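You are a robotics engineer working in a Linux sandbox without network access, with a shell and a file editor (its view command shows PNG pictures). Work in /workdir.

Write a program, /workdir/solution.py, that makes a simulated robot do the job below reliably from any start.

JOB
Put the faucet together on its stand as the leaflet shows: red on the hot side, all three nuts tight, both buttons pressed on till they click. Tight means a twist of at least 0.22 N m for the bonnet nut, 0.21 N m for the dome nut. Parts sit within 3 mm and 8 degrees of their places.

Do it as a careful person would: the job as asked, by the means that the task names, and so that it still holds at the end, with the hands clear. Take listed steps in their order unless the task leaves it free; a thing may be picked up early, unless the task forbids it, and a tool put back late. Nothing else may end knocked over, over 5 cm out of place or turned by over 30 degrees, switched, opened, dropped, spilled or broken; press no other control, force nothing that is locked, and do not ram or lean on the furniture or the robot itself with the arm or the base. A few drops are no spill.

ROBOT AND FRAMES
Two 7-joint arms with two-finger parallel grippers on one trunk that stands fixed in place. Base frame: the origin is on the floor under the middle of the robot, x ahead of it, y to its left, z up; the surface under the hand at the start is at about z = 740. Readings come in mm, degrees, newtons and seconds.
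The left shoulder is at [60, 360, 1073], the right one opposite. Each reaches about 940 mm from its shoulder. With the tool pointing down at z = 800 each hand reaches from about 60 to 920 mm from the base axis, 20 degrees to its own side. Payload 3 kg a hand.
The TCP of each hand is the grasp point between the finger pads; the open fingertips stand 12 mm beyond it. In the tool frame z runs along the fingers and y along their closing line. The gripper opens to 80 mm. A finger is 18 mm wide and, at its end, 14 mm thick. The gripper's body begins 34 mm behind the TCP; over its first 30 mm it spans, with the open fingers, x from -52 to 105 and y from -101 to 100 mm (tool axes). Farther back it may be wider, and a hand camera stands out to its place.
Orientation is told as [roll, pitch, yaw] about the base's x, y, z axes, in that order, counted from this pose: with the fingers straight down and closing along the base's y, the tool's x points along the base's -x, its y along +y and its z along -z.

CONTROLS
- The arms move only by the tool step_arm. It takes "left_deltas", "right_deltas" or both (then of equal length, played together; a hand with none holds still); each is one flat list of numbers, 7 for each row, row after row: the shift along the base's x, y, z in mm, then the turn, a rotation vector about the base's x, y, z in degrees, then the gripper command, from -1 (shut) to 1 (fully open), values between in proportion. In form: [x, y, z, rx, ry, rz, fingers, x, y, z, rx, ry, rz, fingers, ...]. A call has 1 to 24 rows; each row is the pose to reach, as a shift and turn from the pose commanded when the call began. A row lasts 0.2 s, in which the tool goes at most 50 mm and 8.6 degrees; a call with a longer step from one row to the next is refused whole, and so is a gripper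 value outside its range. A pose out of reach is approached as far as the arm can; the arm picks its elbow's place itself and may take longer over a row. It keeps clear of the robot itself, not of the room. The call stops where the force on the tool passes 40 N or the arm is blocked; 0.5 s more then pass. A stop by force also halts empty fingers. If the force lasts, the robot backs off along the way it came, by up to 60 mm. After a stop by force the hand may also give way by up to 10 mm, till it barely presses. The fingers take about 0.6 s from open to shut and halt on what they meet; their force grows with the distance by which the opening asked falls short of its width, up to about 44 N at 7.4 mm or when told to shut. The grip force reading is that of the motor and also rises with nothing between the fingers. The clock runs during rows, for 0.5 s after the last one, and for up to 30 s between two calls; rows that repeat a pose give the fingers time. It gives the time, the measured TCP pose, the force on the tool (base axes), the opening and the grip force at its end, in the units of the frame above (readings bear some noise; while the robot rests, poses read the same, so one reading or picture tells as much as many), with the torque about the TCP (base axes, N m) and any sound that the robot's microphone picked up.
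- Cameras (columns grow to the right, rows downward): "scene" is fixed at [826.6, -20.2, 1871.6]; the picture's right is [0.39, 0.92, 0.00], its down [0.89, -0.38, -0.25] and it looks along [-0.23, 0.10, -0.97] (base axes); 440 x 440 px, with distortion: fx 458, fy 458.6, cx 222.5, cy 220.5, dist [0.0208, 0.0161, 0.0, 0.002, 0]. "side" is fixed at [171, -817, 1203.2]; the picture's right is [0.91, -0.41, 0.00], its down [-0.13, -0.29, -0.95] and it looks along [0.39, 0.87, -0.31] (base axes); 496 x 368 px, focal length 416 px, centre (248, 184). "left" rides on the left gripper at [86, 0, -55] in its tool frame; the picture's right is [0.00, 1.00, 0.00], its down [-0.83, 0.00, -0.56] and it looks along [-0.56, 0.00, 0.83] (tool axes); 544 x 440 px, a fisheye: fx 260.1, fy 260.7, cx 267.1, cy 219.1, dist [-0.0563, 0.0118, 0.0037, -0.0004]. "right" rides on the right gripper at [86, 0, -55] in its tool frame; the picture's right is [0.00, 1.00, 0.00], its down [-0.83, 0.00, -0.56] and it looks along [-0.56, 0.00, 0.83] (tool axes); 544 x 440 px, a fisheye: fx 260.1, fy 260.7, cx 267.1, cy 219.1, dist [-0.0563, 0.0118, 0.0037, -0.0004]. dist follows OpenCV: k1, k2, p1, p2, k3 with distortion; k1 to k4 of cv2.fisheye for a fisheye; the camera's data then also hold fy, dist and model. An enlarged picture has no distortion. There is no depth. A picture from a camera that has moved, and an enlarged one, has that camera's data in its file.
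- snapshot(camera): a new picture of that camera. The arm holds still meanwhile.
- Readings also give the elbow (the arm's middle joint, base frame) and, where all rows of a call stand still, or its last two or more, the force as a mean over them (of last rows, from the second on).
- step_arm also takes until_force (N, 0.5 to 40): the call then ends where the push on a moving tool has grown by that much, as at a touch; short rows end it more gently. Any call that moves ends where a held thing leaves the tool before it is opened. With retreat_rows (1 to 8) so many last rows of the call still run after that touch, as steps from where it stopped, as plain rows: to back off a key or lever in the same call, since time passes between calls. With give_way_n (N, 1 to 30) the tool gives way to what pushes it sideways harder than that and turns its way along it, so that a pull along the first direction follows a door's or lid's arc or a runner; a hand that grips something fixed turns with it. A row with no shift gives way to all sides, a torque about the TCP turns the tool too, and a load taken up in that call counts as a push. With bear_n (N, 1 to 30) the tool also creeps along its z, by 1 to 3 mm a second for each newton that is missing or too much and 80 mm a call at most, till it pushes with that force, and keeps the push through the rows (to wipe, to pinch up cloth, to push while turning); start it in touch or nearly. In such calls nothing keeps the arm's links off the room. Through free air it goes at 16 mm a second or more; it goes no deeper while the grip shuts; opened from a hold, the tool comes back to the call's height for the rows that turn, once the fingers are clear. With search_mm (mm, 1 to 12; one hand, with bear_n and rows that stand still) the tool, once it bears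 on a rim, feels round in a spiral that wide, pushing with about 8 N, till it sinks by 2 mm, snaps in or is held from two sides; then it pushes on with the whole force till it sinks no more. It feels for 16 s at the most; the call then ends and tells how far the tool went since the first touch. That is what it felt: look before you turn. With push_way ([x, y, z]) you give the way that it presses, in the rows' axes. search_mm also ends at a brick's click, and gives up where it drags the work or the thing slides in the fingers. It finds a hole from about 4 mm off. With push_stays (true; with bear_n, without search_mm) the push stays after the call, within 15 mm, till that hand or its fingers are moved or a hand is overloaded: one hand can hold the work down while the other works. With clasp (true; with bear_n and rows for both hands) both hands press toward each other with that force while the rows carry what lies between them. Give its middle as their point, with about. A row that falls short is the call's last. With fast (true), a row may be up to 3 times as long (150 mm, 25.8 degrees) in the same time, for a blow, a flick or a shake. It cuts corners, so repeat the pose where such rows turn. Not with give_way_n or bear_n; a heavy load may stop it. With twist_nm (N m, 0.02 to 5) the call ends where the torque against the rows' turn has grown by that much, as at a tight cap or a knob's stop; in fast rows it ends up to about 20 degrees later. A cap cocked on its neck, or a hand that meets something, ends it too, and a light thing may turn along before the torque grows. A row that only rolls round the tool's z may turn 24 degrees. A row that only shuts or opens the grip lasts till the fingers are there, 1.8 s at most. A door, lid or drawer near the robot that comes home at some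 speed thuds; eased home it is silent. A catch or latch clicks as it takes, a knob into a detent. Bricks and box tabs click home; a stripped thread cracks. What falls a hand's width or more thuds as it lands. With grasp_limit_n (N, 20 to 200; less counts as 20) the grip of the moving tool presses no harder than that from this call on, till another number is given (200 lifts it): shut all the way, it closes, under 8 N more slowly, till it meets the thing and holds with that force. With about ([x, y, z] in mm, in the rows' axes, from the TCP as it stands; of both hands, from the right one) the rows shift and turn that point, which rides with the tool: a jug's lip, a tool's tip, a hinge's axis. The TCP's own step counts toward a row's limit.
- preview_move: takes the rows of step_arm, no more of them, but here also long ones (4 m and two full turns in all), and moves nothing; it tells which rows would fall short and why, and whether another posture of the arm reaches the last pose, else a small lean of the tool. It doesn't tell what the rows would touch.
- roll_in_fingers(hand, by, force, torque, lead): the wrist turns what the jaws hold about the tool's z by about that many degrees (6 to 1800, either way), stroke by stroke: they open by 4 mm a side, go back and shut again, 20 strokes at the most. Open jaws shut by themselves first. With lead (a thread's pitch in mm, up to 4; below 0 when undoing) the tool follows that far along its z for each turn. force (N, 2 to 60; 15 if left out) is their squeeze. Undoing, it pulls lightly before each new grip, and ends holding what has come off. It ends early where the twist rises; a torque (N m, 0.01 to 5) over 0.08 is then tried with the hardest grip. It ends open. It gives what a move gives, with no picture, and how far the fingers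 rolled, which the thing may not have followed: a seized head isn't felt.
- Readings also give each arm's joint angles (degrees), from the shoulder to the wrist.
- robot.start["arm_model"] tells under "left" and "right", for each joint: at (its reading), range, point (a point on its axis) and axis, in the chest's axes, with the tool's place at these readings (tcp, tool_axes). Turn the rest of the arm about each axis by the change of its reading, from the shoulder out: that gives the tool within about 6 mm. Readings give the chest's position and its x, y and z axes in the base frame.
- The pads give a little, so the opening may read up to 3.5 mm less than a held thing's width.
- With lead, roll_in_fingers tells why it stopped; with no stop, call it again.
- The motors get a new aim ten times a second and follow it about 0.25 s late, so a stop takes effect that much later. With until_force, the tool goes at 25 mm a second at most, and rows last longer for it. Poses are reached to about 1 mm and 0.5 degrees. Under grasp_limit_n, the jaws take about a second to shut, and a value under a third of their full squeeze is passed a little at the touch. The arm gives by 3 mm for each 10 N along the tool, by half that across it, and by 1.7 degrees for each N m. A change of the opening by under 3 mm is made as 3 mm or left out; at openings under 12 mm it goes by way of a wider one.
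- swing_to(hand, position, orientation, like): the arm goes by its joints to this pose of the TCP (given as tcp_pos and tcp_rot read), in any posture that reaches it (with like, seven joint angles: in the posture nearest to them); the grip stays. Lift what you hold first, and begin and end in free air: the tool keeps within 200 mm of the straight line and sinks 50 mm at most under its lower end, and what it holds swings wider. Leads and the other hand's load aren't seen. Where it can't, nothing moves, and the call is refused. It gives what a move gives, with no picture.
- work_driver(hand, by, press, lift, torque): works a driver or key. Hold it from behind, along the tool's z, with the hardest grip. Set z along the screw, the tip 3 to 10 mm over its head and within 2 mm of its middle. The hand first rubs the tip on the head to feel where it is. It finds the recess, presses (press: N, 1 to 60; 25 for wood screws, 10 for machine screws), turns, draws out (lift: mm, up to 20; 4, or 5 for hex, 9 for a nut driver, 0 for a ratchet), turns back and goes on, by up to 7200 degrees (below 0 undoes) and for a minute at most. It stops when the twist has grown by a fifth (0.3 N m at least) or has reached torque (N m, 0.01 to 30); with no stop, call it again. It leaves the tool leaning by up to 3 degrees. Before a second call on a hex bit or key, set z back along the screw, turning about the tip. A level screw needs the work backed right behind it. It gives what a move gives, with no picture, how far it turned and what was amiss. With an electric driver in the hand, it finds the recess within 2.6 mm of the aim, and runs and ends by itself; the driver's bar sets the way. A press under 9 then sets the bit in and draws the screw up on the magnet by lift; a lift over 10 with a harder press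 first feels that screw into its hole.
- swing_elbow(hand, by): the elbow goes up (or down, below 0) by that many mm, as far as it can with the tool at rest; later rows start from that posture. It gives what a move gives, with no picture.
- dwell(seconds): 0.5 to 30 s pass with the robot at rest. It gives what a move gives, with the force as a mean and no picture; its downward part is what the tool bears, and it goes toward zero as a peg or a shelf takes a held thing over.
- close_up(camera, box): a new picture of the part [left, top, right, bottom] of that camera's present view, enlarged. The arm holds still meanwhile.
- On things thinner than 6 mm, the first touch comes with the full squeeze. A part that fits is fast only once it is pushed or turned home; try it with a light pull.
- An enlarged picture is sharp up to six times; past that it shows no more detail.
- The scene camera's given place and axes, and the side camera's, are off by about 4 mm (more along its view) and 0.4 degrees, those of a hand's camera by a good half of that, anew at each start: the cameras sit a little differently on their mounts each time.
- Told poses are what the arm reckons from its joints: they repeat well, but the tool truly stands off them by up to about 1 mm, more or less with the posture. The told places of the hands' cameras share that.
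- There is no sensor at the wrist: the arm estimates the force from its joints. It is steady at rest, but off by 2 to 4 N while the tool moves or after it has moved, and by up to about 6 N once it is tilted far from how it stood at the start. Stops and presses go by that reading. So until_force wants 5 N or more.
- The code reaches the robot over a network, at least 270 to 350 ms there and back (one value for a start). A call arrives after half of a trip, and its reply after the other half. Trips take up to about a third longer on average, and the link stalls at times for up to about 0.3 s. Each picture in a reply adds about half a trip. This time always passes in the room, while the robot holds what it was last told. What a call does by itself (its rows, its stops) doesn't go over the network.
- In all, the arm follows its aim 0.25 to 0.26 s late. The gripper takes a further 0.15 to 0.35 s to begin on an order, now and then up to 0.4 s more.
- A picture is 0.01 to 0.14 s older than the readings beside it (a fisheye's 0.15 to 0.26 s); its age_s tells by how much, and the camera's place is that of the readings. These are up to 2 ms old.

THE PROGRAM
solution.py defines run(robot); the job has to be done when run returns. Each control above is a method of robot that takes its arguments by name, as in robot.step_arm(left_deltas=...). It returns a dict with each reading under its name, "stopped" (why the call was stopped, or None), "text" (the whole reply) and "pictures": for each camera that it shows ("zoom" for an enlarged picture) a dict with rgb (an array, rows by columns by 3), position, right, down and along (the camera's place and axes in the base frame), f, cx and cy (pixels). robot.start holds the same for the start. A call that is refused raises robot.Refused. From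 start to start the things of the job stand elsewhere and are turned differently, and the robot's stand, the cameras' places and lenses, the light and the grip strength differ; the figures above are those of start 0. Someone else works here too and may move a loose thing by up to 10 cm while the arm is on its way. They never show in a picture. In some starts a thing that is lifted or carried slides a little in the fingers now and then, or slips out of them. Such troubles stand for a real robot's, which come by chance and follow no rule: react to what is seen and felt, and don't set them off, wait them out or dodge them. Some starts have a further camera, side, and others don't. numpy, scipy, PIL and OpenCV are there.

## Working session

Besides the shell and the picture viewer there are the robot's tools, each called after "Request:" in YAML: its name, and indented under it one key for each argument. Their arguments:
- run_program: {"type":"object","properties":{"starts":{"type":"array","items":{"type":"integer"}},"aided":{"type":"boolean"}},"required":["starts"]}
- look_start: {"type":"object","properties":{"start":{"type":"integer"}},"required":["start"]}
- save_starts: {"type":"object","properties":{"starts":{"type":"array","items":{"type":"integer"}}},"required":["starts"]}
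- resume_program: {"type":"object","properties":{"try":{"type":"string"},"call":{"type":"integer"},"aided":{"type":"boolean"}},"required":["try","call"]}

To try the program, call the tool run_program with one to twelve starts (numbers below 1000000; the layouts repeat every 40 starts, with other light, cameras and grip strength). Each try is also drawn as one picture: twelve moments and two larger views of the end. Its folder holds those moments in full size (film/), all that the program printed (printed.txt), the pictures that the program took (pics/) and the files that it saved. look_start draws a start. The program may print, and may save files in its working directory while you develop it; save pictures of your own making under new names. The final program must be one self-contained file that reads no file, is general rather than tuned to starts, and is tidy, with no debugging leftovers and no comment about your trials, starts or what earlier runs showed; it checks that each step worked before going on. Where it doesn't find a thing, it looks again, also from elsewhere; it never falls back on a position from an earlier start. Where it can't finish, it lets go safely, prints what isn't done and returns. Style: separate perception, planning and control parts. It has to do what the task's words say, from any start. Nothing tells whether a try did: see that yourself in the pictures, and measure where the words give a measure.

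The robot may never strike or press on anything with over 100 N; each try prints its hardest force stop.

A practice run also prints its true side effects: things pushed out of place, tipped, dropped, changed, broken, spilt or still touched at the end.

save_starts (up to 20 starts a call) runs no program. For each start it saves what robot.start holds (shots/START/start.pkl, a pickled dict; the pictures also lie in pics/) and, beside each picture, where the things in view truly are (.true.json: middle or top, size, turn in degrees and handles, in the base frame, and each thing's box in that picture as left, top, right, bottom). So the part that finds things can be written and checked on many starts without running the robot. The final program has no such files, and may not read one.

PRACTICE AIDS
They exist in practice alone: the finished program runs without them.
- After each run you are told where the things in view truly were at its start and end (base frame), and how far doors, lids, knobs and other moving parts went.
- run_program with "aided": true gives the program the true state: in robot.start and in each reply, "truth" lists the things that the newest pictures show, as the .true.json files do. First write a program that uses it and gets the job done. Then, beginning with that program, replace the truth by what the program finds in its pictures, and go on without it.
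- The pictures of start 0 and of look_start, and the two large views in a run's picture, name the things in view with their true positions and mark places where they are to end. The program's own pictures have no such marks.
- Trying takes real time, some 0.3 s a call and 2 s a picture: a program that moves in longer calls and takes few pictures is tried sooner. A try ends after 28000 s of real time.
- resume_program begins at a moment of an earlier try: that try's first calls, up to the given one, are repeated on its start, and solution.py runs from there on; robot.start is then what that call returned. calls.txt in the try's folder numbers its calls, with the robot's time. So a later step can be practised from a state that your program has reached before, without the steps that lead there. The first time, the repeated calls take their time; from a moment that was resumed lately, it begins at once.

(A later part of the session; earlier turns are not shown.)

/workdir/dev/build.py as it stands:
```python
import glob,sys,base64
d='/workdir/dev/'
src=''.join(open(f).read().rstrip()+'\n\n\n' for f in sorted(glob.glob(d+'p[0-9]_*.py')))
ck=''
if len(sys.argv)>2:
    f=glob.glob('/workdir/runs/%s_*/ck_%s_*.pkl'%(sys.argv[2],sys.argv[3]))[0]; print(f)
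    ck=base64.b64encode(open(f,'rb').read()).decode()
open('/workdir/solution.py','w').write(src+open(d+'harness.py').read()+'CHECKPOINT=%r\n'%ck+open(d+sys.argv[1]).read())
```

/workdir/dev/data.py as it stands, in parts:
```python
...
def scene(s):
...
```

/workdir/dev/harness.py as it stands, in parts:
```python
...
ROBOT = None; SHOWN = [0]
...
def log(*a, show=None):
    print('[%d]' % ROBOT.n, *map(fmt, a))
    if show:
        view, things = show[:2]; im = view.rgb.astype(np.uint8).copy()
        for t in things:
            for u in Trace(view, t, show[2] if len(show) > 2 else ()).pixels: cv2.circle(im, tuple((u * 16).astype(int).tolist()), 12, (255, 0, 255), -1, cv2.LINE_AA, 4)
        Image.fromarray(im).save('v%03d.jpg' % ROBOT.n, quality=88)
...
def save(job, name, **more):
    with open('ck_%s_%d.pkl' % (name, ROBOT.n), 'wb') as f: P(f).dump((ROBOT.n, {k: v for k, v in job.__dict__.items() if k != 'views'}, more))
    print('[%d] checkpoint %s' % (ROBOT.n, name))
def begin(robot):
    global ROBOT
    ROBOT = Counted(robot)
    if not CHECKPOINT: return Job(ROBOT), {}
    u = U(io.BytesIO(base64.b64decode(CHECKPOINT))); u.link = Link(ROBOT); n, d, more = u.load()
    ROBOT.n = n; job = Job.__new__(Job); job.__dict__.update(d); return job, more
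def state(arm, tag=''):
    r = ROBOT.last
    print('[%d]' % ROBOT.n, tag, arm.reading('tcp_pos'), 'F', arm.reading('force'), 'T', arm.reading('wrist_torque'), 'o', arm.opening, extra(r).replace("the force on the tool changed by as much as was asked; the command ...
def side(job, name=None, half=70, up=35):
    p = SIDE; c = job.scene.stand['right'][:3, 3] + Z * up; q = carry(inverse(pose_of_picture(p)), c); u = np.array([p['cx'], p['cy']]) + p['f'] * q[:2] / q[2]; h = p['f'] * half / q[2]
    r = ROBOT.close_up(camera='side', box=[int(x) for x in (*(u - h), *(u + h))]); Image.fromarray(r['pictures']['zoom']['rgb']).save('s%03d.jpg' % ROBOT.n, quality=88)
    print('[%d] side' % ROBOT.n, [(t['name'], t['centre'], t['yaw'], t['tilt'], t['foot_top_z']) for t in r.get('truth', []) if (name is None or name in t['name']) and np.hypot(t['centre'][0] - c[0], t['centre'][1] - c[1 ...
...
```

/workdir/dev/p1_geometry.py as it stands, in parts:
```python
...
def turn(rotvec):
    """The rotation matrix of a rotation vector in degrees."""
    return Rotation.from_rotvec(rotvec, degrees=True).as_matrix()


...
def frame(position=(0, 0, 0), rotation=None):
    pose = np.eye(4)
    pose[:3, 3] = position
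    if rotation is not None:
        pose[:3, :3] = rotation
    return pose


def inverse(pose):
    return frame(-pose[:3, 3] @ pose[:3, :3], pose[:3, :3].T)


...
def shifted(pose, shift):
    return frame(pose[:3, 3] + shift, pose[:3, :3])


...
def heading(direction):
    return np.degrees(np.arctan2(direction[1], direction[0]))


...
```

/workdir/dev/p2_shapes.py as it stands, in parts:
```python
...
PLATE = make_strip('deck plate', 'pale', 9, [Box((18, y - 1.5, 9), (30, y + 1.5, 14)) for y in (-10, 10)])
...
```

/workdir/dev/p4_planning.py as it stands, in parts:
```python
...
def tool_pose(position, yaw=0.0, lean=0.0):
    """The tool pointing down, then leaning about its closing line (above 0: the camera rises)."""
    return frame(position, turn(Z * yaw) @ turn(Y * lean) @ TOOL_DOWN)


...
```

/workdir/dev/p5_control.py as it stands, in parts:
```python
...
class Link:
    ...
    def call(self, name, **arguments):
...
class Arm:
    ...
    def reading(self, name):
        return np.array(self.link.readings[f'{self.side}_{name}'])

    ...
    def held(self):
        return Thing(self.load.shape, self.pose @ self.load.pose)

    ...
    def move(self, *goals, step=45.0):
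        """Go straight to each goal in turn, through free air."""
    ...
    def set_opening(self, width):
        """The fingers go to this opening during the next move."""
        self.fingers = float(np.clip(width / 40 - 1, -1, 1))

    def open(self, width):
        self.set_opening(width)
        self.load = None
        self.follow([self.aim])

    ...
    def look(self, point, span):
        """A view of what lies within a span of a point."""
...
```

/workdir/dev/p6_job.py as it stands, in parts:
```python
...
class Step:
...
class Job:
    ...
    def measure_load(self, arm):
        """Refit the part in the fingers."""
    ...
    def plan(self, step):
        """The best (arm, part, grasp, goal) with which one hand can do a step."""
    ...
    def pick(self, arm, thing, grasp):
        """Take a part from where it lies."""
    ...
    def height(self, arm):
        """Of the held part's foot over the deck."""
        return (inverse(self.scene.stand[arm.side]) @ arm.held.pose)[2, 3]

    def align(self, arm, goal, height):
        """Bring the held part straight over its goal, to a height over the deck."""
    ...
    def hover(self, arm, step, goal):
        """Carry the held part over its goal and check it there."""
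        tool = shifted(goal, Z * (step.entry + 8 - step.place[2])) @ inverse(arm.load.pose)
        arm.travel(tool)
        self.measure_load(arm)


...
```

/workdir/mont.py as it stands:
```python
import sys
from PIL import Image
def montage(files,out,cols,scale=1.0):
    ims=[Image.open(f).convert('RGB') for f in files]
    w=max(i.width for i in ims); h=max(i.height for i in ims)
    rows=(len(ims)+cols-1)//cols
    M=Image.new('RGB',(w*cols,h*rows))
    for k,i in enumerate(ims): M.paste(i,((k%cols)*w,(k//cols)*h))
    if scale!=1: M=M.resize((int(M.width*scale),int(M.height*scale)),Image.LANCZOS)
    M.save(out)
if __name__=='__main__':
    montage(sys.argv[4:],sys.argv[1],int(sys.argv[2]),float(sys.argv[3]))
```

Request:
resume_program:
  try: "012_start0"
  call: 44
  aided: true

```text
start 0: the program ran to its end; ended at 111 s after 21 calls; force stops 0; side effects: fc gasket is still touched; picture: runs/019_start0/film.png
truly, at the start (base frame, mm): deck gasket middle [729.0, 328.0, 759.0], turned -94.0 degrees; deck plate middle [539.0, 391.0, 747.0], turned 46.0 degrees; valve seat middle [673.0, 426.0, 745.0], turned 22.0 degrees; red cartridge middle [468.0, 116.0, 770.0], turned -121.0 degrees; trim sleeve middle [666.0, -260.0, 755.0], turned 88.0 degrees; faucet handle middle [392.0, -95.0, 752.0], turned -36.0 degrees; valve seat middle [560.0, 262.0, 745.0], turned 29.0 degrees; blue cartridge middle [645.0, -94.0, 770.0], turned 158.0 degrees; trim sleeve middle [747.0, -335.0, 755.0], turned 8.0 degrees; faucet handle middle [585.0, -205.0, 752.0], turned 114.0 degrees; faucet spout middle [720.0, 98.0, 753.0], turned 54.0 degrees; lift rod middle [815.0, -111.0, 810.0], turned -61.0 degrees; bonnet nut middle [387.0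, 250.0, 748.0], turned -113.0 degrees; red index button middle [513.0, 84.0, 745.0], turned 154.0 degrees; bonnet nut middle [830.0, 103.0, 748.0], turned -7.0 degrees; blue index button middle [443.0, 40.0, 745.0], turned 124.0 degrees
truly, at the end (base frame, mm): deck gasket middle [629.0, 49.0, 838.0], turned -90.0 degrees; deck plate middle [539.0, 391.0, 747.0], turned 46.0 degrees; valve seat middle [673.0, 426.0, 745.0], turned 22.0 degrees; red cartridge middle [468.0, 116.0, 770.0], turned -121.0 degrees; trim sleeve middle [666.0, -260.0, 755.0], turned 88.0 degrees; faucet handle middle [392.0, -95.0, 752.0], turned -36.0 degrees; valve seat middle [560.0, 262.0, 745.0], turned 29.0 degrees; blue cartridge middle [645.0, -94.0, 770.0], turned 158.0 degrees; trim sleeve middle [747.0, -335.0, 755.0], turned 8.0 degrees; faucet handle middle [585.0, -205.0, 752.0], turned 114.0 degrees; faucet spout middle [720.0, 98.0, 753.0], turned 54.0 degrees; lift rod middle [815.0, -111.0, 810.0], turned -61.0 degrees; bonnet nut middle [387.0, 250.0, 748.0], turned -113.0 degrees; red index button middle [513.0, 84.0, 745.0], turned 154.0 degrees; bonnet nut middle [830.0, 103.0, 748.0], turned -7.0 degrees; blue index button middle [443.0, 40.0, 745.0], turned 124.0 degrees
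[44] plans [(np.float64(4.1), 'left')]
[47]   locate gasket@[724.4 329.  758.4] y-3.5 t0.4 s0.90 moved [ 0.57 -0.06  0.23]
[49]   locate gasket@[724.5 329.  758.3] y-3.4 t0.8 s0.79 moved [ 0.08 -0.01 -0.13]
[52]   gripped 54.20 43.6 [ 0.21  0.22 -0.14]
[53]   in hand gasket@[724.9 329.  758.3] y-3.5 t0.6 s0.76 shift [-0.01  0.23  0.05] turn [0.2  0.08 0.1 ]
[56]   in hand gasket@[624.6  50.4 872.8] y-0.2 t0.5 s0.70 shift [ 0.18 -0.08  0.39] turn [ 0.45 -0.16  0.02]
[57]   aligned 0 [0.05 0.28] [-0.06 -0.02  0.06]
[57] checkpoint hover
[58] p4 h [ 0.23 -0.08 62.12] y0.1 [628.2  50.6 863.2] F [-1.   0.5  3.6] T [-0.22 -0.11  0.14] o 54.2 
[59] p8 h [ 0.15 -0.38 61.22] y0.1 [628.1  50.3 862.3] F [-2.4  0.9  8.1] T [-0.2  -0.08  0.1 ] o 54.2 
[60] p12 h [ 0.57 -0.61 60.61] y0.2 [628.5  50.1 861.7] F [-0.9  0.1 10.9] T [-0.14 -0.13  0.09] o 54.2 
[61] p16 h [ 0.79 -1.01 58.61] y0.2 [628.7  49.7 859.7] F [-2.1 -0.7 13.6] T [-0.19 -0.19  0.2 ] o 54.2 
[62] p20 h [ 1.17 -0.9  54.31] y0.1 [629.1  49.8 855.4] F [-4.1  0.3 17.9] T [ 0.   -0.26  0.15] o 54.2 
[63] p25 h [ 0.99 -1.   46.31] y0.1 [628.9  49.7 847.4] F [-4.   0.7 18. ] T [-0.07  0.07  0.23] o 54.2 
[64]   in hand gasket@[625.5  49.8 836.2] y0.2 t0.2 s0.61 shift [ 0.18 -0.09  0.11] turn [ 0.15  0.01 -0.07]
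[65] side [('deck gasket', [629.0, 49.0, 838.0], -90.0, 0, [836.0, 839.0])]
```

```bash
cd /workdir/dev; cat > x2.py <<'EOF'
def run(robot):
    job,m=begin(robot); arm,goal=m['arm'],m['goal']
    def rep(t): rel=inverse(job.scene.stand[arm.side])@arm.held.pose; state(arm,'%s h %s y%.1f'%(t,rel[:3,3],heading(rel[:,0])))
    def go(d):
        t=shifted(arm.aim,d); arm.link.call('step_arm',left_deltas=[float(v) for k in (.5,1,1,1) for v in (*(k*(t-arm.aim)[:3,3]),0,0,0,-1)]); arm.aim=arm.pose; rep(str(d))
    for k in range(9):
        go((0,0,-8))
        if job.height(arm)<33: break
    job.measure_load(arm); side(job,'gasket')
    for d in ((2,0,0),(-2,0,0),(-2,0,0),(2,0,0),(0,2,0),(0,-2,0),(0,-2,0),(0,2,0)): go(d)
    for k in range(2): go((0,0,6))
EOF
python build.py x2.py 019 hover
```

```text
/workdir/runs/019_start0/ck_hover_57.pkl
```

Request:
resume_program:
  try: "019_start0"
  call: 57
  aided: true

```text
start 0: the program ran to its end; ended at 127 s after 18 calls; force stops 0; side effects: fc gasket is still touched; picture: runs/020_start0/film.png
truly, at the start (base frame, mm): deck gasket middle [729.0, 328.0, 759.0], turned -94.0 degrees; deck plate middle [539.0, 391.0, 747.0], turned 46.0 degrees; valve seat middle [673.0, 426.0, 745.0], turned 22.0 degrees; red cartridge middle [468.0, 116.0, 770.0], turned -121.0 degrees; trim sleeve middle [666.0, -260.0, 755.0], turned 88.0 degrees; faucet handle middle [392.0, -95.0, 752.0], turned -36.0 degrees; valve seat middle [560.0, 262.0, 745.0], turned 29.0 degrees; blue cartridge middle [645.0, -94.0, 770.0], turned 158.0 degrees; trim sleeve middle [747.0, -335.0, 755.0], turned 8.0 degrees; faucet handle middle [585.0, -205.0, 752.0], turned 114.0 degrees; faucet spout middle [720.0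, 98.0, 753.0], turned 54.0 degrees; lift rod middle [815.0, -111.0, 810.0], turned -61.0 degrees; bonnet nut middle [387.0, 250.0, 748.0], turned -113.0 degrees; red index button middle [513.0, 84.0, 745.0], turned 154.0 degrees; bonnet nut middle [830.0, 103.0, 748.0], turned -7.0 degrees; blue index button middle [443.0, 40.0, 745.0], turned 124.0 degrees
truly, at the end (base frame, mm): deck gasket middle [629.0, 49.0, 821.0], turned -90.0 degrees; deck plate middle [539.0, 391.0, 747.0], turned 46.0 degrees; valve seat middle [673.0, 426.0, 745.0], turned 22.0 degrees; red cartridge middle [468.0, 116.0, 770.0], turned -121.0 degrees; trim sleeve middle [666.0, -260.0, 755.0], turned 88.0 degrees; faucet handle middle [392.0, -95.0, 752.0], turned -36.0 degrees; valve seat middle [560.0, 262.0, 745.0], turned 29.0 degrees; blue cartridge middle [645.0, -94.0, 770.0], turned 158.0 degrees; trim sleeve middle [747.0, -335.0, 755.0], turned 8.0 degrees; faucet handle middle [585.0, -205.0, 752.0], turned 114.0 degrees; faucet spout middle [720.0, 98.0, 753.0], turned 54.0 degrees; lift rod middle [815.0, -111.0, 810.0], turned -61.0 degrees; bonnet nut middle [387.0, 250.0, 748.0], turned -113.0 degrees; red index button middle [513.0, 84.0, 745.0], turned 154.0 degrees; bonnet nut middle [830.0, 103.0, 748.0], turned -7.0 degrees; blue index button middle [443.0, 40.0, 745.0], turned 124.0 degrees
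[58] (0, 0, -8) h [ 0.15 -0.08 60.92] y0.1 [628.1  50.6 862. ] F [-3.   1.6  9.3] T [-0.06 -0.05  0.18] o 54.2 
[59] (0, 0, -8) h [ 1.09 -0.91 58.11] y0.2 [629.   49.8 859.2] F [-4.9  3.  17.7] T [-0.19 -0.2   0.21] o 54.2 
[60] (0, 0, -8) h [ 0.89 -0.79 50.81] y0.2 [628.8  49.9 851.9] F [-4.7  2.8 18.3] T [-0.18 -0.05  0.12] o 54.2 
[61] (0, 0, -8) h [ 0.99 -0.79 43.01] y0.2 [628.9  49.9 844.1] F [-3.7  3.  18.2] T [-0.08  0.17  0.28] o 54.2 
[62] (0, 0, -8) h [ 0.89 -0.99 34.71] y0.2 [628.8  49.7 835.8] F [-3.9  3.1 18.5] T [0.   0.05 0.28] o 54.2 
[63] (0, 0, -8) h [ 0.97 -0.78 29.71] y0.1 [628.9  49.9 830.8] F [-6.8  4.2 26.4] T [-0.04  0.17 -0.07] o 54.2 
[64]   in hand gasket@[625.7  49.6 819.4] y0.0 t0.3 s0.64 shift [-0.26  0.04  0.34] turn [-0.18  0.18  0.12]
[65] side [('deck gasket', [629.0, 49.0, 821.0], -90.0, 0, [820.0, 823.0])]
[66] (2, 0, 0) h [ 1.03 -0.98 29.17] y-0.2 [628.9  49.9 830.6] F [-11.9   5.2  27.3] T [0.36 0.11 0.35] o 54.2 
[67] (-2, 0, 0) h [ 1.03 -0.98 29.17] y-0.2 [628.9  49.9 830.6] F [-6.3  2.5 26.1] T [0.15 0.25 0.05] o 54.2 
[68] (-2, 0, 0) h [ 1.05 -1.   29.17] y-0.2 [628.9  49.9 830.6] F [-0.5  1.  24.3] T [0.38 0.21 0.11] o 54.2 
[69] (2, 0, 0) h [ 0.93 -0.99 29.07] y-0.2 [628.8  49.9 830.5] F [-5.9  4.2 26. ] T [0.13 0.23 0.06] o 54.2 
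[70] (0, 2, 0) h [ 1.05 -1.05 28.77] y-0.2 [628.9  49.9 830.2] F [-3.5 -1.1 21.8] T [-0.04 -0.23  0.28] o 54.2 
[71] (0, -2, 0) h [ 1.03 -1.15 28.77] y-0.2 [628.9  49.8 830.2] F [-6.2  1.6 27.5] T [1.07 0.8  0.31] o 54.2 
[72] (0, -2, 0) h [ 1.03 -1.13 28.77] y-0.2 [628.9  49.8 830.2] F [-9.1  7.8 26.1] T [-0.63  0.05 -0.08] o 54.2 
[73] (0, 2, 0) h [ 1.01 -1.12 28.78] y-0.2 [628.9  49.8 830.2] F [-6.8  4.8 24.9] T [-0.24 -0.32  0.17] o 54.2 
[74] (0, 0, 6) h [ 0.99 -1.12 28.78] y-0.2 [628.9  49.8 830.2] F [-1.7  1.5 15.1] T [-0.08  0.5  -0.25] o 54.2 
[75] (0, 0, 6) h [ 1.01 -1.1  28.78] y-0.2 [628.9  49.8 830.2] F [ 4.  -2.7  0.3] T [ 0.05 -0.09  0.12] o 54.2
```

```bash
cd /workdir/dev; cat > x2.py <<'EOF'
def run(robot):
    job,m=begin(robot); arm,goal=m['arm'],m['goal']
    def rep(t): rel=inverse(job.scene.stand[arm.side])@arm.held.pose; state(arm,'%s h %s y%.1f'%(t,rel[:3,3],heading(rel[:,0])))
    def go(d,r=0):
        arm.link.call('step_arm',left_deltas=[float(v) for k in (.5,1,1,1) for v in (*(k*np.array(d)),0,0,k*r,-1)]); arm.aim=arm.pose; rep(str(d))
    go((0,0,-12)); go((0,0,-12)); go((0,0,6))
    for d in ((2,0,0),(-4,0,0),(2,0,0),(0,2,0),(0,-4,0),(0,2,0)): go(d)
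    go((0,0,0),6); go((0,0,0),-6)
    v=arm.look(arm.held.position,16); log('hole',show=(v,[]))
    arm.open(63); side(job,'gasket'); arm.move(shifted(arm.aim,Z*10)); v=arm.look(goal[:3,3]+Z*15,25); log('hole',show=(v,[])); side(job,'gasket')
EOF
python build.py x2.py 019 hover
```

```text
/workdir/runs/019_start0/ck_hover_57.pkl
```

Request:
resume_program:
  try: "019_start0"
  call: 57
  aided: true

```text
start 0: the program ran to its end; ended at 122 s after 17 calls; force stops 0; side effects: none; picture: runs/021_start0/film.png
truly, at the start (base frame, mm): deck gasket middle [729.0, 328.0, 759.0], turned -94.0 degrees; deck plate middle [539.0, 391.0, 747.0], turned 46.0 degrees; valve seat middle [673.0, 426.0, 745.0], turned 22.0 degrees; red cartridge middle [468.0, 116.0, 770.0], turned -121.0 degrees; trim sleeve middle [666.0, -260.0, 755.0], turned 88.0 degrees; faucet handle middle [392.0, -95.0, 752.0], turned -36.0 degrees; valve seat middle [560.0, 262.0, 745.0], turned 29.0 degrees; blue cartridge middle [645.0, -94.0, 770.0], turned 158.0 degrees; trim sleeve middle [747.0, -335.0, 755.0], turned 8.0 degrees; faucet handle middle [585.0, -205.0, 752.0], turned 114.0 degrees; faucet spout middle [720.0, 98.0, 753.0], turned 54.0 degrees; lift rod middle [815.0, -111.0, 810.0], turned -61.0 degrees; bonnet nut middle [387.0, 250.0, 748.0], turned -113.0 degrees; red index button middle [513.0, 84.0, 745.0], turned 154.0 degrees; bonnet nut middle [830.0, 103.0, 748.0], turned -7.0 degrees; blue index button middle [443.0, 40.0, 745.0], turned 124.0 degrees
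truly, at the end (base frame, mm): deck gasket middle [629.0, 49.0, 841.0], turned -90.0 degrees; deck plate middle [539.0, 391.0, 747.0], turned 46.0 degrees; valve seat middle [673.0, 426.0, 745.0], turned 22.0 degrees; red cartridge middle [468.0, 116.0, 770.0], turned -121.0 degrees; trim sleeve middle [666.0, -260.0, 755.0], turned 88.0 degrees; faucet handle middle [392.0, -95.0, 752.0], turned -36.0 degrees; valve seat middle [560.0, 262.0, 745.0], turned 29.0 degrees; blue cartridge middle [645.0, -94.0, 770.0], turned 158.0 degrees; trim sleeve middle [747.0, -335.0, 755.0], turned 8.0 degrees; faucet handle middle [585.0, -205.0, 752.0], turned 114.0 degrees; faucet spout middle [720.0, 98.0, 753.0], turned 54.0 degrees; lift rod middle [815.0, -111.0, 810.0], turned -61.0 degrees; bonnet nut middle [387.0, 250.0, 748.0], turned -113.0 degrees; red index button middle [513.0, 84.0, 745.0], turned 154.0 degrees; bonnet nut middle [830.0, 103.0, 748.0], turned -7.0 degrees; blue index button middle [443.0, 40.0, 745.0], turned 124.0 degrees
[58] (0, 0, -12) h [ 0.57 -0.51 59.51] y0.2 [628.5  50.2 860.6] F [-3.2  2.  12.4] T [-0.17 -0.01  0.12] o 54.2 
[59] (0, 0, -12) h [ 0.89 -0.79 50.61] y0.2 [628.8  49.9 851.7] F [-5.5  3.4 18. ] T [-0.29 -0.2   0.15] o 54.2 
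[60] (0, 0, 6) h [ 0.87 -0.79 50.61] y0.2 [628.8  49.9 851.7] F [-0.8  0.5  5.9] T [-0.34 -0.31  0.15] o 54.2 
[61] (2, 0, 0) h [ 0.85 -0.78 50.52] y0.1 [628.8  49.9 851.6] F [-6.7  1.7  7.2] T [-0.33 -0.25  0.17] o 54.2 
[62] (-4, 0, 0) h [ 0.81 -0.73 50.5 ] y0.2 [628.7  50.  851.6] F [ 5.2 -2.3  4.2] T [-0.36 -0.31  0.16] o 54.2 
[63] (2, 0, 0) h [ 0.79 -0.81 50.51] y0.2 [628.7  49.9 851.6] F [-1.1  0.6  5.7] T [-0.35 -0.35  0.16] o 54.2 
[64] (0, 2, 0) h [ 0.79 -0.73 50.51] y0.2 [628.7  50.  851.6] F [ 0.9 -4.1  5. ] T [-0.36 -0.33  0.19] o 54.2 
[65] (0, -4, 0) h [ 0.75 -0.79 50.42] y0.2 [628.7  49.9 851.5] F [-3.1  3.8  7.1] T [-0.33 -0.27  0.13] o 54.2 
[66] (0, 2, 0) h [ 0.77 -0.79 50.41] y0.2 [628.7  49.9 851.5] F [-0.5  0.8  6.1] T [-0.33 -0.26  0.15] o 54.2 
[67] (0, 0, 0) h [ 1.07 -0.69 49.92] y5.8 [629.   50.3 851. ] F [0.1 0.7 6. ] T [-0.19 -0.19 -0.03] o 54.2 
[68] (0, 0, 0) h [ 0.71 -0.42 49.7 ] y0.5 [628.6  50.3 850.8] F [-0.3 -0.1  3.9] T [-0.25 -0.25  0.09] o 54.2 
[69] hole
[71] side [('deck gasket', [629.0, 49.0, 841.0], -90.0, 0, [840.0, 843.0])]
[73] hole
[74] side [('deck gasket', [629.0, 49.0, 841.0], -90.0, 0, [840.0, 843.0])]
```

```bash
cd /workdir/runs/021_start0; python /workdir/mont.py /tmp/m1.png 2 1 v069.jpg v073.jpg s071.jpg s074.jpg
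```

```text
(no output)
```

View /tmp/m1.png

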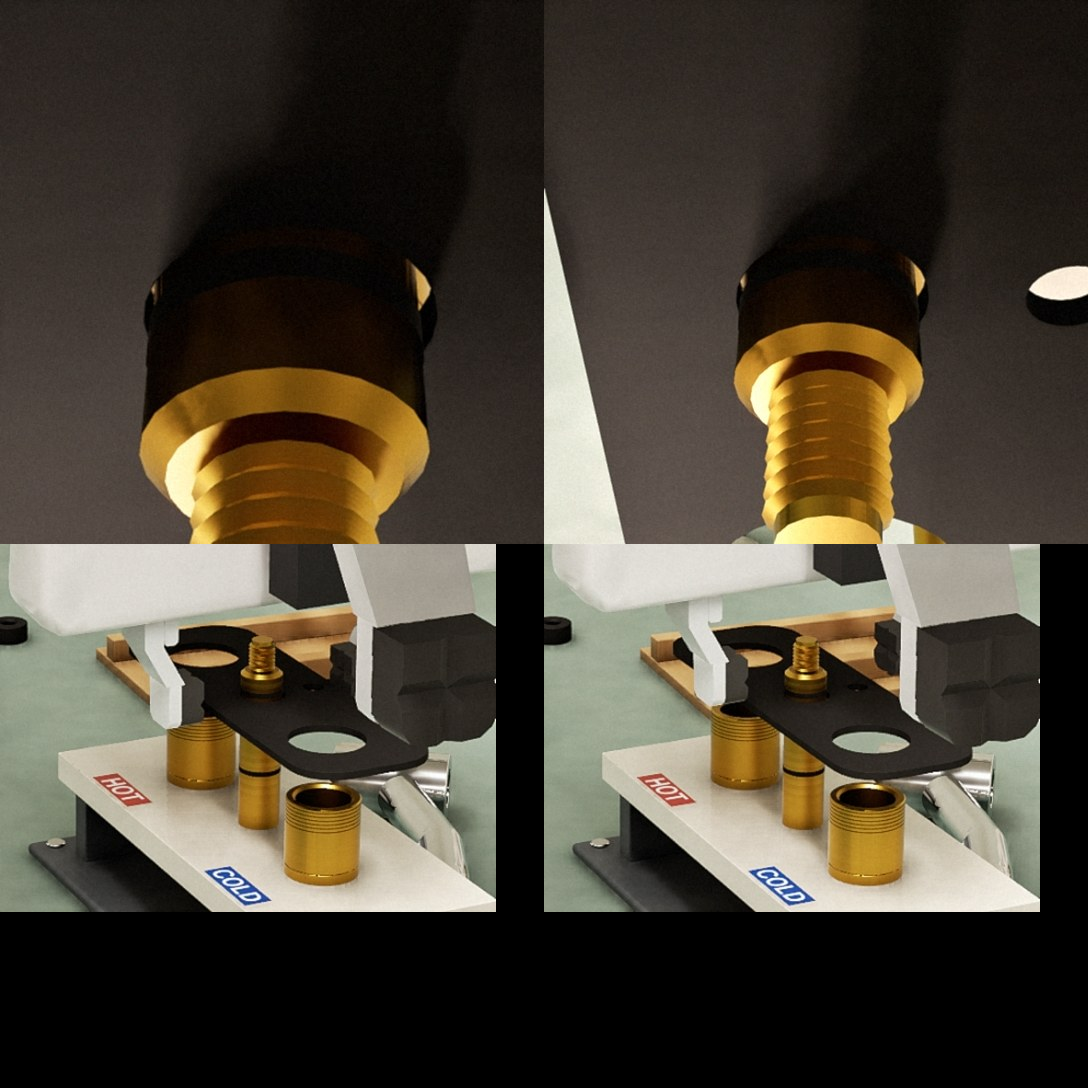

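```bash
cd /workdir/dev; cat >> harness.py <<'EOF'
def rel(job, arm, t=''):
    r = inverse(job.scene.stand[arm.side]) @ (arm.held.pose if arm.load else arm.pose)
    state(arm, '%s h %s y%.1f' % (t, r[:3, 3], heading(r[:, 0])))
def go(job, arm, d, r=(0, 0, 0), **kw):
    arm.link.call('step_arm', **{arm.side + '_deltas': [float(v) for k in (.33, .66, 1, 1, 1) for v in (*(k * np.array(d)), *(k * np.array(r)), arm.fingers)]}, **kw); rel(job, arm, str(d))
    arm.aim = frame(arm.aim[:3, 3] + d, turn(np.array(r, float)) @ arm.aim[:3, :3])
    if ROBOT.last['stopped']: arm.aim = arm.pose
EOF
sed -i "s/print('\[%d\]' % ROBOT.n, tag, arm.reading('tcp_pos'), 'F'/print('[%d]' % ROBOT.n, tag, 'F'/" harness.py
cat > x2.py <<'EOF'
def run(robot):
    job,m=begin(robot); arm,goal=m['arm'],m['goal']
    go(job,arm,(0,0,-30)); go(job,arm,(0,0,-12)); go(job,arm,(0,0,-3)); go(job,arm,(0,0,0),(0,0,1));  go(job,arm,(0,0,0),(0,0,-2)); go(job,arm,(0,0,0),(0,0,1)); go(job,arm,(0,0,-2))
    side(job,'gasket',45,30); go(job,arm,(0,0,9)); arm.open(63); arm.move(shifted(arm.aim,Z*70))
    S=job.scene.stand[arm.side]
    def at(h): return S@tool_pose((0,0,h),180,35)@frame((9,0,-12))
    arm.set_opening(19); arm.move(at(110)); arm.move(at(36),step=20); side(job,'gasket'); save(job,'push',arm=arm)
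    for k in range(6): go(job,arm,(0,0,-8))
    side(job,'gasket'); arm.move(at(110))
EOF
python build.py x2.py 019 hover
```

```text
/workdir/runs/019_start0/ck_hover_57.pkl
```

Request:
resume_program:
  try: "019_start0"
  call: 57
  aided: true

```text
start 0: the program ran to its end; ended at 136 s after 22 calls; force stops 1, the hardest at 53 N; side effects: none; picture: runs/022_start0/film.png
truly, at the start (base frame, mm): deck gasket middle [729.0, 328.0, 759.0], turned -94.0 degrees; deck plate middle [539.0, 391.0, 747.0], turned 46.0 degrees; valve seat middle [673.0, 426.0, 745.0], turned 22.0 degrees; red cartridge middle [468.0, 116.0, 770.0], turned -121.0 degrees; trim sleeve middle [666.0, -260.0, 755.0], turned 88.0 degrees; faucet handle middle [392.0, -95.0, 752.0], turned -36.0 degrees; valve seat middle [560.0, 262.0, 745.0], turned 29.0 degrees; blue cartridge middle [645.0, -94.0, 770.0], turned 158.0 degrees; trim sleeve middle [747.0, -335.0, 755.0], turned 8.0 degrees; faucet handle middle [585.0, -205.0, 752.0], turned 114.0 degrees; faucet spout middle [720.0, 98.0, 753.0], turned 54.0 degrees; lift rod middle [815.0, -111.0, 810.0], turned -61.0 degrees; bonnet nut middle [387.0, 250.0, 748.0], turned -113.0 degrees; red index button middle [513.0, 84.0, 745.0], turned 154.0 degrees; bonnet nut middle [830.0, 103.0, 748.0], turned -7.0 degrees; blue index button middle [443.0, 40.0, 745.0], turned 124.0 degrees
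truly, at the end (base frame, mm): deck gasket middle [629.0, 49.0, 799.0], turned -90.0 degrees; deck plate middle [539.0, 391.0, 747.0], turned 46.0 degrees; valve seat middle [673.0, 426.0, 745.0], turned 22.0 degrees; red cartridge middle [468.0, 116.0, 770.0], turned -121.0 degrees; trim sleeve middle [666.0, -260.0, 755.0], turned 88.0 degrees; faucet handle middle [392.0, -95.0, 752.0], turned -36.0 degrees; valve seat middle [560.0, 262.0, 745.0], turned 29.0 degrees; blue cartridge middle [645.0, -94.0, 770.0], turned 158.0 degrees; trim sleeve middle [747.0, -335.0, 755.0], turned 8.0 degrees; faucet handle middle [585.0, -205.0, 752.0], turned 114.0 degrees; faucet spout middle [720.0, 98.0, 753.0], turned 54.0 degrees; lift rod middle [815.0, -111.0, 810.0], turned -61.0 degrees; bonnet nut middle [387.0, 250.0, 748.0], turned -113.0 degrees; red index button middle [513.0, 84.0, 745.0], turned 154.0 degrees; bonnet nut middle [830.0, 103.0, 748.0], turned -7.0 degrees; blue index button middle [443.0, 40.0, 745.0], turned 124.0 degrees
[58] (0, 0, -30) h [ 0.89 -0.69 43.71] y0.2 F [-4.1  3.3 17.6] T [-0.12  0.03  0.15] o 54.2 
[59] (0, 0, -12) h [ 0.89 -0.79 33.11] y0.2 F [-5.   2.7 19.5] T [-0.09  0.    0.23] o 54.2 
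[60] (0, 0, -3) h [ 0.87 -0.78 29.61] y0.1 F [-5.3  2.6 19.5] T [-0.2   0.01 -0.09] o 54.2 
[61] (0, 0, 0) h [ 0.87 -0.76 29.51] y0.1 F [-3.7  2.3 18.2] T [ 0.26 -0.03 -0.26] o 54.2 
[62] (0, 0, 0) h [ 0.79 -0.76 29.41] y-0.0 F [-4.4  2.2 18. ] T [-0.13  0.04  0.41] o 54.2 
[63] (0, 0, 0) h [ 0.79 -0.78 29.41] y-0.0 F [-4.2  2.  18.1] T [0.24 0.03 0.25] o 54.2 
[64] (0, 0, -2) h [ 0.79 -0.78 29.41] y-0.0 F [-5.9  3.3 22.2] T [0.07 0.1  0.13] o 54.2 
[65] side [('deck gasket', [629.0, 49.0, 821.0], -90.0, 0, [820.0, 823.0])]
[66] (0, 0, 9) h [ 0.79 -0.78 29.41] y-0.0 F [ 1.1 -1.1  4.4] T [ 0.09 -0.11  0.21] o 54.2 
[71] side [('deck gasket', [629.0, 49.0, 821.0], -90.0, 0, [820.0, 823.0])]
[71] checkpoint push
[72] (0, 0, -8) h [ 1.19  0.18 46.9 ] y0.1 F [-1.2  0.9 10.2] T [-0.01 -0.1   0.18] o 18.9 
[73] (0, 0, -8) h [ 1.09  0.18 46.6 ] y0.2 F [-4.3  4.3 26.4] T [ 0.05 -0.06  0.15] o 18.9 
[74] (0, 0, -8) h [ 1.09 -0.22 34.2 ] y0.1 F [-0.9  0.4 17.3] T [0.23 0.11 0.26] o 19.2 
[75] (0, 0, -8) h [ 1.09 -0.32 26.8 ] y0.0 F [-2.2  0.8 16.2] T [ 0.23 -0.01  0.24] o 19.5 
[76] (0, 0, -8) h [ 1.29 -0.42 24.8 ] y0.1 F [-5.5  3.6 29.2] T [ 0.35 -0.02  0.23] o 19.5 
[77] (0, 0, -8) h [ 1.19 -1.02 25.1 ] y0.0 F [-7.9  1.9  9. ] T [-0.04 -0.18  0.02] o 19.0 stops so far: 1, the hardest at 53 N | stopped in row 4 (left hand): the force on the tool passed its limit at 53 N (the readings are from after the stop); the commanded pose is now the measured one
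[78] side [('deck gasket', [629.0, 49.0, 799.0], -90.0, 4, [794.0, 803.0])]
```

```bash
cd /workdir/runs/022_start0; python /workdir/mont.py /tmp/m1.png 3 1 s065.jpg s071.jpg s078.jpg
```

```text
(no output)
```

View /tmp/m1.png

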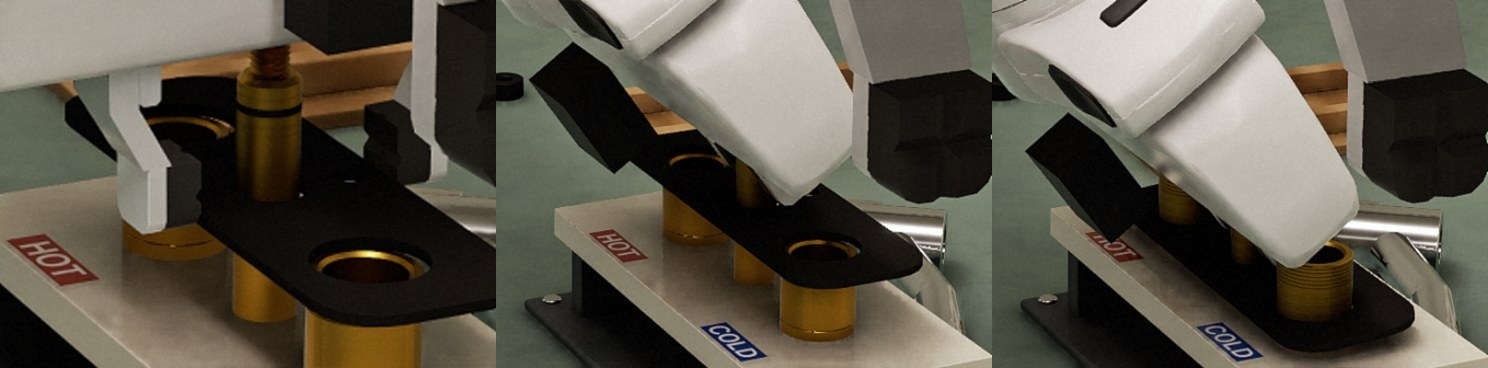

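```bash
cd /workdir/dev; cat > x1.py <<'EOF'
def run(robot):
    job,_=begin(robot)
    step=Step('plate',PLATE,(0,0,33.5),75,'')
    arm,thing,grasp,goal=job.plan(step); job.pick(arm,thing,grasp); job.hover(arm,step,goal)
    job.align(arm,goal,65); save(job,'hover',arm=arm,goal=goal)
    for k in range(6):
        go(job,arm,(0,0,-7))
        if job.height(arm)<34 or arm.reading('force')[2]>30: break
    for d in ((1.5,0,0),(-3,0,0),(1.5,0,0),(0,1.5,0),(0,-3,0),(0,1.5,0)): go(job,arm,d)
    job.measure_load(arm); side(job,'plate')
    go(job,arm,(0,0,-5)); go(job,arm,(0,0,-3)); arm.open(63); side(job,'plate')
EOF
python build.py x1.py 012 survey
```

```text
/workdir/runs/012_start0/ck_survey_44.pkl
```

Request:
resume_program:
  try: "012_start0"
  call: 44
  aided: true

```text
start 0: the program ran to its end; ended at 138 s after 34 calls; force stops 0; side effects: none; picture: runs/023_start0/film.png
truly, at the start (base frame, mm): deck gasket middle [729.0, 328.0, 759.0], turned -94.0 degrees; deck plate middle [539.0, 391.0, 747.0], turned 46.0 degrees; valve seat middle [673.0, 426.0, 745.0], turned 22.0 degrees; red cartridge middle [468.0, 116.0, 770.0], turned -121.0 degrees; trim sleeve middle [666.0, -260.0, 755.0], turned 88.0 degrees; faucet handle middle [392.0, -95.0, 752.0], turned -36.0 degrees; valve seat middle [560.0, 262.0, 745.0], turned 29.0 degrees; blue cartridge middle [645.0, -94.0, 770.0], turned 158.0 degrees; trim sleeve middle [747.0, -335.0, 755.0], turned 8.0 degrees; faucet handle middle [585.0, -205.0, 752.0], turned 114.0 degrees; faucet spout middle [720.0, 98.0, 753.0], turned 54.0 degrees; lift rod middle [815.0, -111.0, 810.0], turned -61.0 degrees; bonnet nut middle [387.0, 250.0, 748.0], turned -113.0 degrees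; red index button middle [513.0, 84.0, 745.0], turned 154.0 degrees; bonnet nut middle [830.0, 103.0, 748.0], turned -7.0 degrees; blue index button middle [443.0, 40.0, 745.0], turned 124.0 degrees
truly, at the end (base frame, mm): deck gasket middle [729.0, 328.0, 759.0], turned -94.0 degrees; deck plate middle [629.0, 49.0, 797.0], turned -91.0 degrees; valve seat middle [673.0, 426.0, 745.0], turned 22.0 degrees; red cartridge middle [468.0, 116.0, 770.0], turned -121.0 degrees; trim sleeve middle [666.0, -260.0, 755.0], turned 88.0 degrees; faucet handle middle [392.0, -95.0, 752.0], turned -36.0 degrees; valve seat middle [560.0, 262.0, 745.0], turned 29.0 degrees; blue cartridge middle [645.0, -94.0, 770.0], turned 158.0 degrees; trim sleeve middle [747.0, -335.0, 755.0], turned 8.0 degrees; faucet handle middle [585.0, -205.0, 752.0], turned 114.0 degrees; faucet spout middle [720.0, 98.0, 753.0], turned 54.0 degrees; lift rod middle [815.0, -111.0, 810.0], turned -61.0 degrees; bonnet nut middle [387.0, 250.0, 748.0], turned -113.0 degrees; red index button middle [513.0, 84.0, 745.0], turned 154.0 degrees; bonnet nut middle [830.0, 103.0, 748.0], turned -7.0 degrees; blue index button middle [443.0, 40.0, 745.0], turned 124.0 degrees
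[44] plans [(np.float64(2.6), 'left')]
[48]   locate deck plate@[540.2 389.2 741.8] y136.5 t1.0 s0.84 moved [ 0.18  0.15 -0.68]
[50]   locate deck plate@[540.3 389.3 741.6] y136.3 t0.8 s0.78 moved [ 0.09  0.09 -0.27]
[53]   gripped 54.70 44.2 [ 0.23  0.51 -0.07]
[54]   in hand deck plate@[539.7 389.5 741.7] y135.8 t0.7 s0.78 shift [ 0.28 -0.   -0.1 ] turn [-0.1   0.01  0.56]
[58]   in hand deck plate@[625.1  51.2 872.6] y0.3 t0.3 s0.81 shift [0.41 0.24 0.66] turn [-0.11 -0.27  0.03]
[61]   aligned 2 [-0.2  -0.05] [-0.28 -0.18  0.26]
[61] checkpoint hover
[62] (0, 0, -7) h [ 0.2   0.25 57.85] y0.3 F [-0.6  0.1  0.6] T [-0.11 -0.32  0.16] o 54.7 
[63] (0, 0, -7) h [ 0.2   0.45 50.75] y0.3 F [-0.2 -0.2  0. ] T [-0.04 -0.23  0.35] o 54.7 
[64] (0, 0, -7) h [ 0.3   0.75 44.15] y0.3 F [ 0.4 -0.3  0.3] T [-0.06 -0.09  0.26] o 54.7 
[65] (0, 0, -7) h [ 0.1   0.65 36.25] y0.3 F [-0.4  0.4  1.5] T [-0.13 -0.19  0.2 ] o 54.7 
[66] (0, 0, -7) h [ 0.3   0.55 29.45] y0.3 F [-0.2  0.4  1. ] T [-0.27 -0.12  0.2 ] o 54.7 
[67] (1.5, 0, 0) h [ 0.68  0.19 29.26] y0.1 F [-1.7  0.4  0.9] T [-0.3  -0.12  0.18] o 54.7 
[68] (-3, 0, 0) h [-0.25  0.53 30.06] y-0.1 F [ 4.3  1.2 -0.3] T [-0.24 -0.19 -0.06] o 54.7 
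[69] (1.5, 0, 0) h [-0.07  0.52 29.77] y-0.0 F [1.1 0.8 0.4] T [-0.27 -0.17  0.04] o 54.7 
[70] (0, 1.5, 0) h [-0.    0.61 29.68] y0.2 F [-0.4 -1.8  0.6] T [-0.3  -0.12  0.13] o 54.7 
[71] (0, -3, 0) h [ 0.42 -0.86 29.67] y0.2 F [-0.1  2.4 -0.2] T [-0.1  -0.18  0.05] o 54.7 
[72] (0, 1.5, 0) h [-0.37  0.72 29.67] y0.1 F [-0.8 -0.3 -1. ] T [-0.12 -0.32  0.  ] o 54.7 
[73]   in hand deck plate@[624.2  50.9 820.1] y0.2 t0.2 s0.76 shift [-0.36 -0.02 -0.39] turn [-0.08 -0.11 -0.07]
[74] side [('deck plate', [628.0, 50.0, 826.0], -90.0, 1, [818.0, 833.0])]
[75] (0, 0, -5) h [-0.07  0.23 25.85] y0.1 F [0.  0.4 1.5] T [-0.29 -0.28  0.22] o 54.7 
[76] (0, 0, -3) h [ 0.08  0.08 25.74] y0.1 F [-2.8  1.9  7.6] T [-0.38 -0.36  0.22] o 54.7 
[78] side [('deck plate', [629.0, 49.0, 797.0], -91.0, 0, [790.0, 804.0])]
```

```bash
cd /workdir/dev; cat > x2.py <<'EOF'
def run(robot):
    job,m=begin(robot); arm,goal=m['arm'],m['goal']
    go(job,arm,(0,0,-24)); go(job,arm,(0,0,7))
    for r in (20,20,20,20,-20,-20,-20,-20,-20,-20,20,20):
        go(job,arm,(0,0,0),(0,0,r))
    go(job,arm,(0,0,8));go(job,arm,(0,0,8));go(job,arm,(0,0,8));go(job,arm,(0,0,8))
EOF
python build.py x2.py 019 hover
```

```text
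/workdir/runs/019_start0/ck_hover_57.pkl
```

Request:
resume_program:
  try: "019_start0"
  call: 57
  aided: true

```text
start 0: the program ran to its end; ended at 132 s after 18 calls; force stops 0; side effects: fc gasket is still touched; picture: runs/024_start0/film.png
truly, at the start (base frame, mm): deck gasket middle [729.0, 328.0, 759.0], turned -94.0 degrees; deck plate middle [539.0, 391.0, 747.0], turned 46.0 degrees; valve seat middle [673.0, 426.0, 745.0], turned 22.0 degrees; red cartridge middle [468.0, 116.0, 770.0], turned -121.0 degrees; trim sleeve middle [666.0, -260.0, 755.0], turned 88.0 degrees; faucet handle middle [392.0, -95.0, 752.0], turned -36.0 degrees; valve seat middle [560.0, 262.0, 745.0], turned 29.0 degrees; blue cartridge middle [645.0, -94.0, 770.0], turned 158.0 degrees; trim sleeve middle [747.0, -335.0, 755.0], turned 8.0 degrees; faucet handle middle [585.0, -205.0, 752.0], turned 114.0 degrees; faucet spout middle [720.0, 98.0, 753.0], turned 54.0 degrees; lift rod middle [815.0, -111.0, 810.0], turned -61.0 degrees; bonnet nut middle [387.0, 250.0, 748.0], turned -113.0 degrees; red index button middle [513.0, 84.0, 745.0], turned 154.0 degrees; bonnet nut middle [830.0, 103.0, 748.0], turned -7.0 degrees; blue index button middle [443.0, 40.0, 745.0], turned 124.0 degrees
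truly, at the end (base frame, mm): deck gasket middle [628.0, 50.0, 872.0], turned -90.0 degrees; deck plate middle [539.0, 391.0, 747.0], turned 46.0 degrees; valve seat middle [673.0, 426.0, 745.0], turned 22.0 degrees; red cartridge middle [468.0, 116.0, 770.0], turned -121.0 degrees; trim sleeve middle [666.0, -260.0, 755.0], turned 88.0 degrees; faucet handle middle [392.0, -95.0, 752.0], turned -36.0 degrees; valve seat middle [560.0, 262.0, 745.0], turned 29.0 degrees; blue cartridge middle [645.0, -94.0, 770.0], turned 158.0 degrees; trim sleeve middle [747.0, -335.0, 755.0], turned 8.0 degrees; faucet handle middle [585.0, -205.0, 752.0], turned 114.0 degrees; faucet spout middle [720.0, 98.0, 753.0], turned 54.0 degrees; lift rod middle [815.0, -111.0, 810.0], turned -61.0 degrees; bonnet nut middle [387.0, 250.0, 748.0], turned -113.0 degrees; red index button middle [513.0, 84.0, 745.0], turned 154.0 degrees; bonnet nut middle [830.0, 103.0, 748.0], turned -7.0 degrees; blue index button middle [443.0, 40.0, 745.0], turned 124.0 degrees
[58] (0, 0, -24) h [ 0.89 -0.69 50.41] y0.2 F [-3.9  3.1 17.8] T [-0.09  0.04  0.15] o 54.2 
[59] (0, 0, 7) h [ 0.87 -0.69 50.41] y0.2 F [ 1.4 -0.1  4.2] T [-0.15 -0.11  0.16] o 54.2 
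[60] (0, 0, 0) h [ 1.27 -0.61 49.82] y19.9 F [-1.6  0.9  3.3] T [-0.13 -0.27  0.01] o 54.2 
[61] (0, 0, 0) h [ 1.09 -0.08 49.51] y40.1 F [-0.4  4.4  4.5] T [-0.08 -0.27  0.07] o 54.2 
[62] (0, 0, 0) h [ 1.09  0.02 49.01] y60.0 F [-2.9  4.8  2.8] T [ 0.05 -0.17 -0.05] o 54.2 
[63] (0, 0, 0) h [ 0.76 -0.95 48.6 ] y79.7 F [-7.   6.6  3.6] T [-0.05  0.11  0.03] o 54.2 
[64] (0, 0, 0) h [ 0.45 -1.42 48.31] y60.2 F [-4.6  4.3  2.6] T [-0.18  0.    0.18] o 54.2 
[65] (0, 0, 0) h [ 0.16 -1.34 48.12] y40.4 F [-2.7  3.3  1.9] T [-0.13 -0.02  0.34] o 54.2 
[66] (0, 0, 0) h [-0.16 -1.09 47.92] y20.0 F [-4.3  2.8  1.2] T [-0.21 -0.19  0.13] o 54.2 
[67] (0, 0, 0) h [-0.03 -0.25 47.91] y0.2 F [-1.   0.8 -0.4] T [-0.14 -0.12  0.01] o 54.2 
[68] (0, 0, 0) h [ 0.06  0.7  47.91] y-19.9 F [-0.6  0.   0.4] T [-0.19 -0.16  0.09] o 54.2 
[69] (0, 0, 0) h [ 0.77  0.35 48.  ] y-39.9 F [ 1.8 -2.5 -1.3] T [-0.16 -0.11  0.16] o 54.2 
[70] (0, 0, 0) h [-0.43  0.94 48.21] y-20.4 F [-1.4 -2.1  0.7] T [-0.27 -0.24  0.04] o 54.2 
[71] (0, 0, 0) h [ 0.21  0.44 47.9 ] y0.1 F [0.8 0.2 1.6] T [-0.15 -0.13  0.07] o 54.2 
[72] (0, 0, 8) h [-0.73  0.56 49.01] y-0.0 F [  4.5  -0.8 -12.1] T [-0.11 -0.2   0.01] o 54.2 
[73] (0, 0, 8) h [-0.89  0.78 55.33] y-0.0 F [  4.3  -1.9 -17.1] T [-0.2  -0.17 -0.06] o 54.2 
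[74] (0, 0, 8) h [-0.03 -0.04 72.41] y-0.0 F [-0.4 -0.2 -0.7] T [-0.11 -0.13  0.04] o 54.2 
[75] (0, 0, 8) h [-0.03  0.16 80.01] y0.1 F [-0.1 -0.6 -1.9] T [-0.23 -0.18  0.16] o 54.2
```

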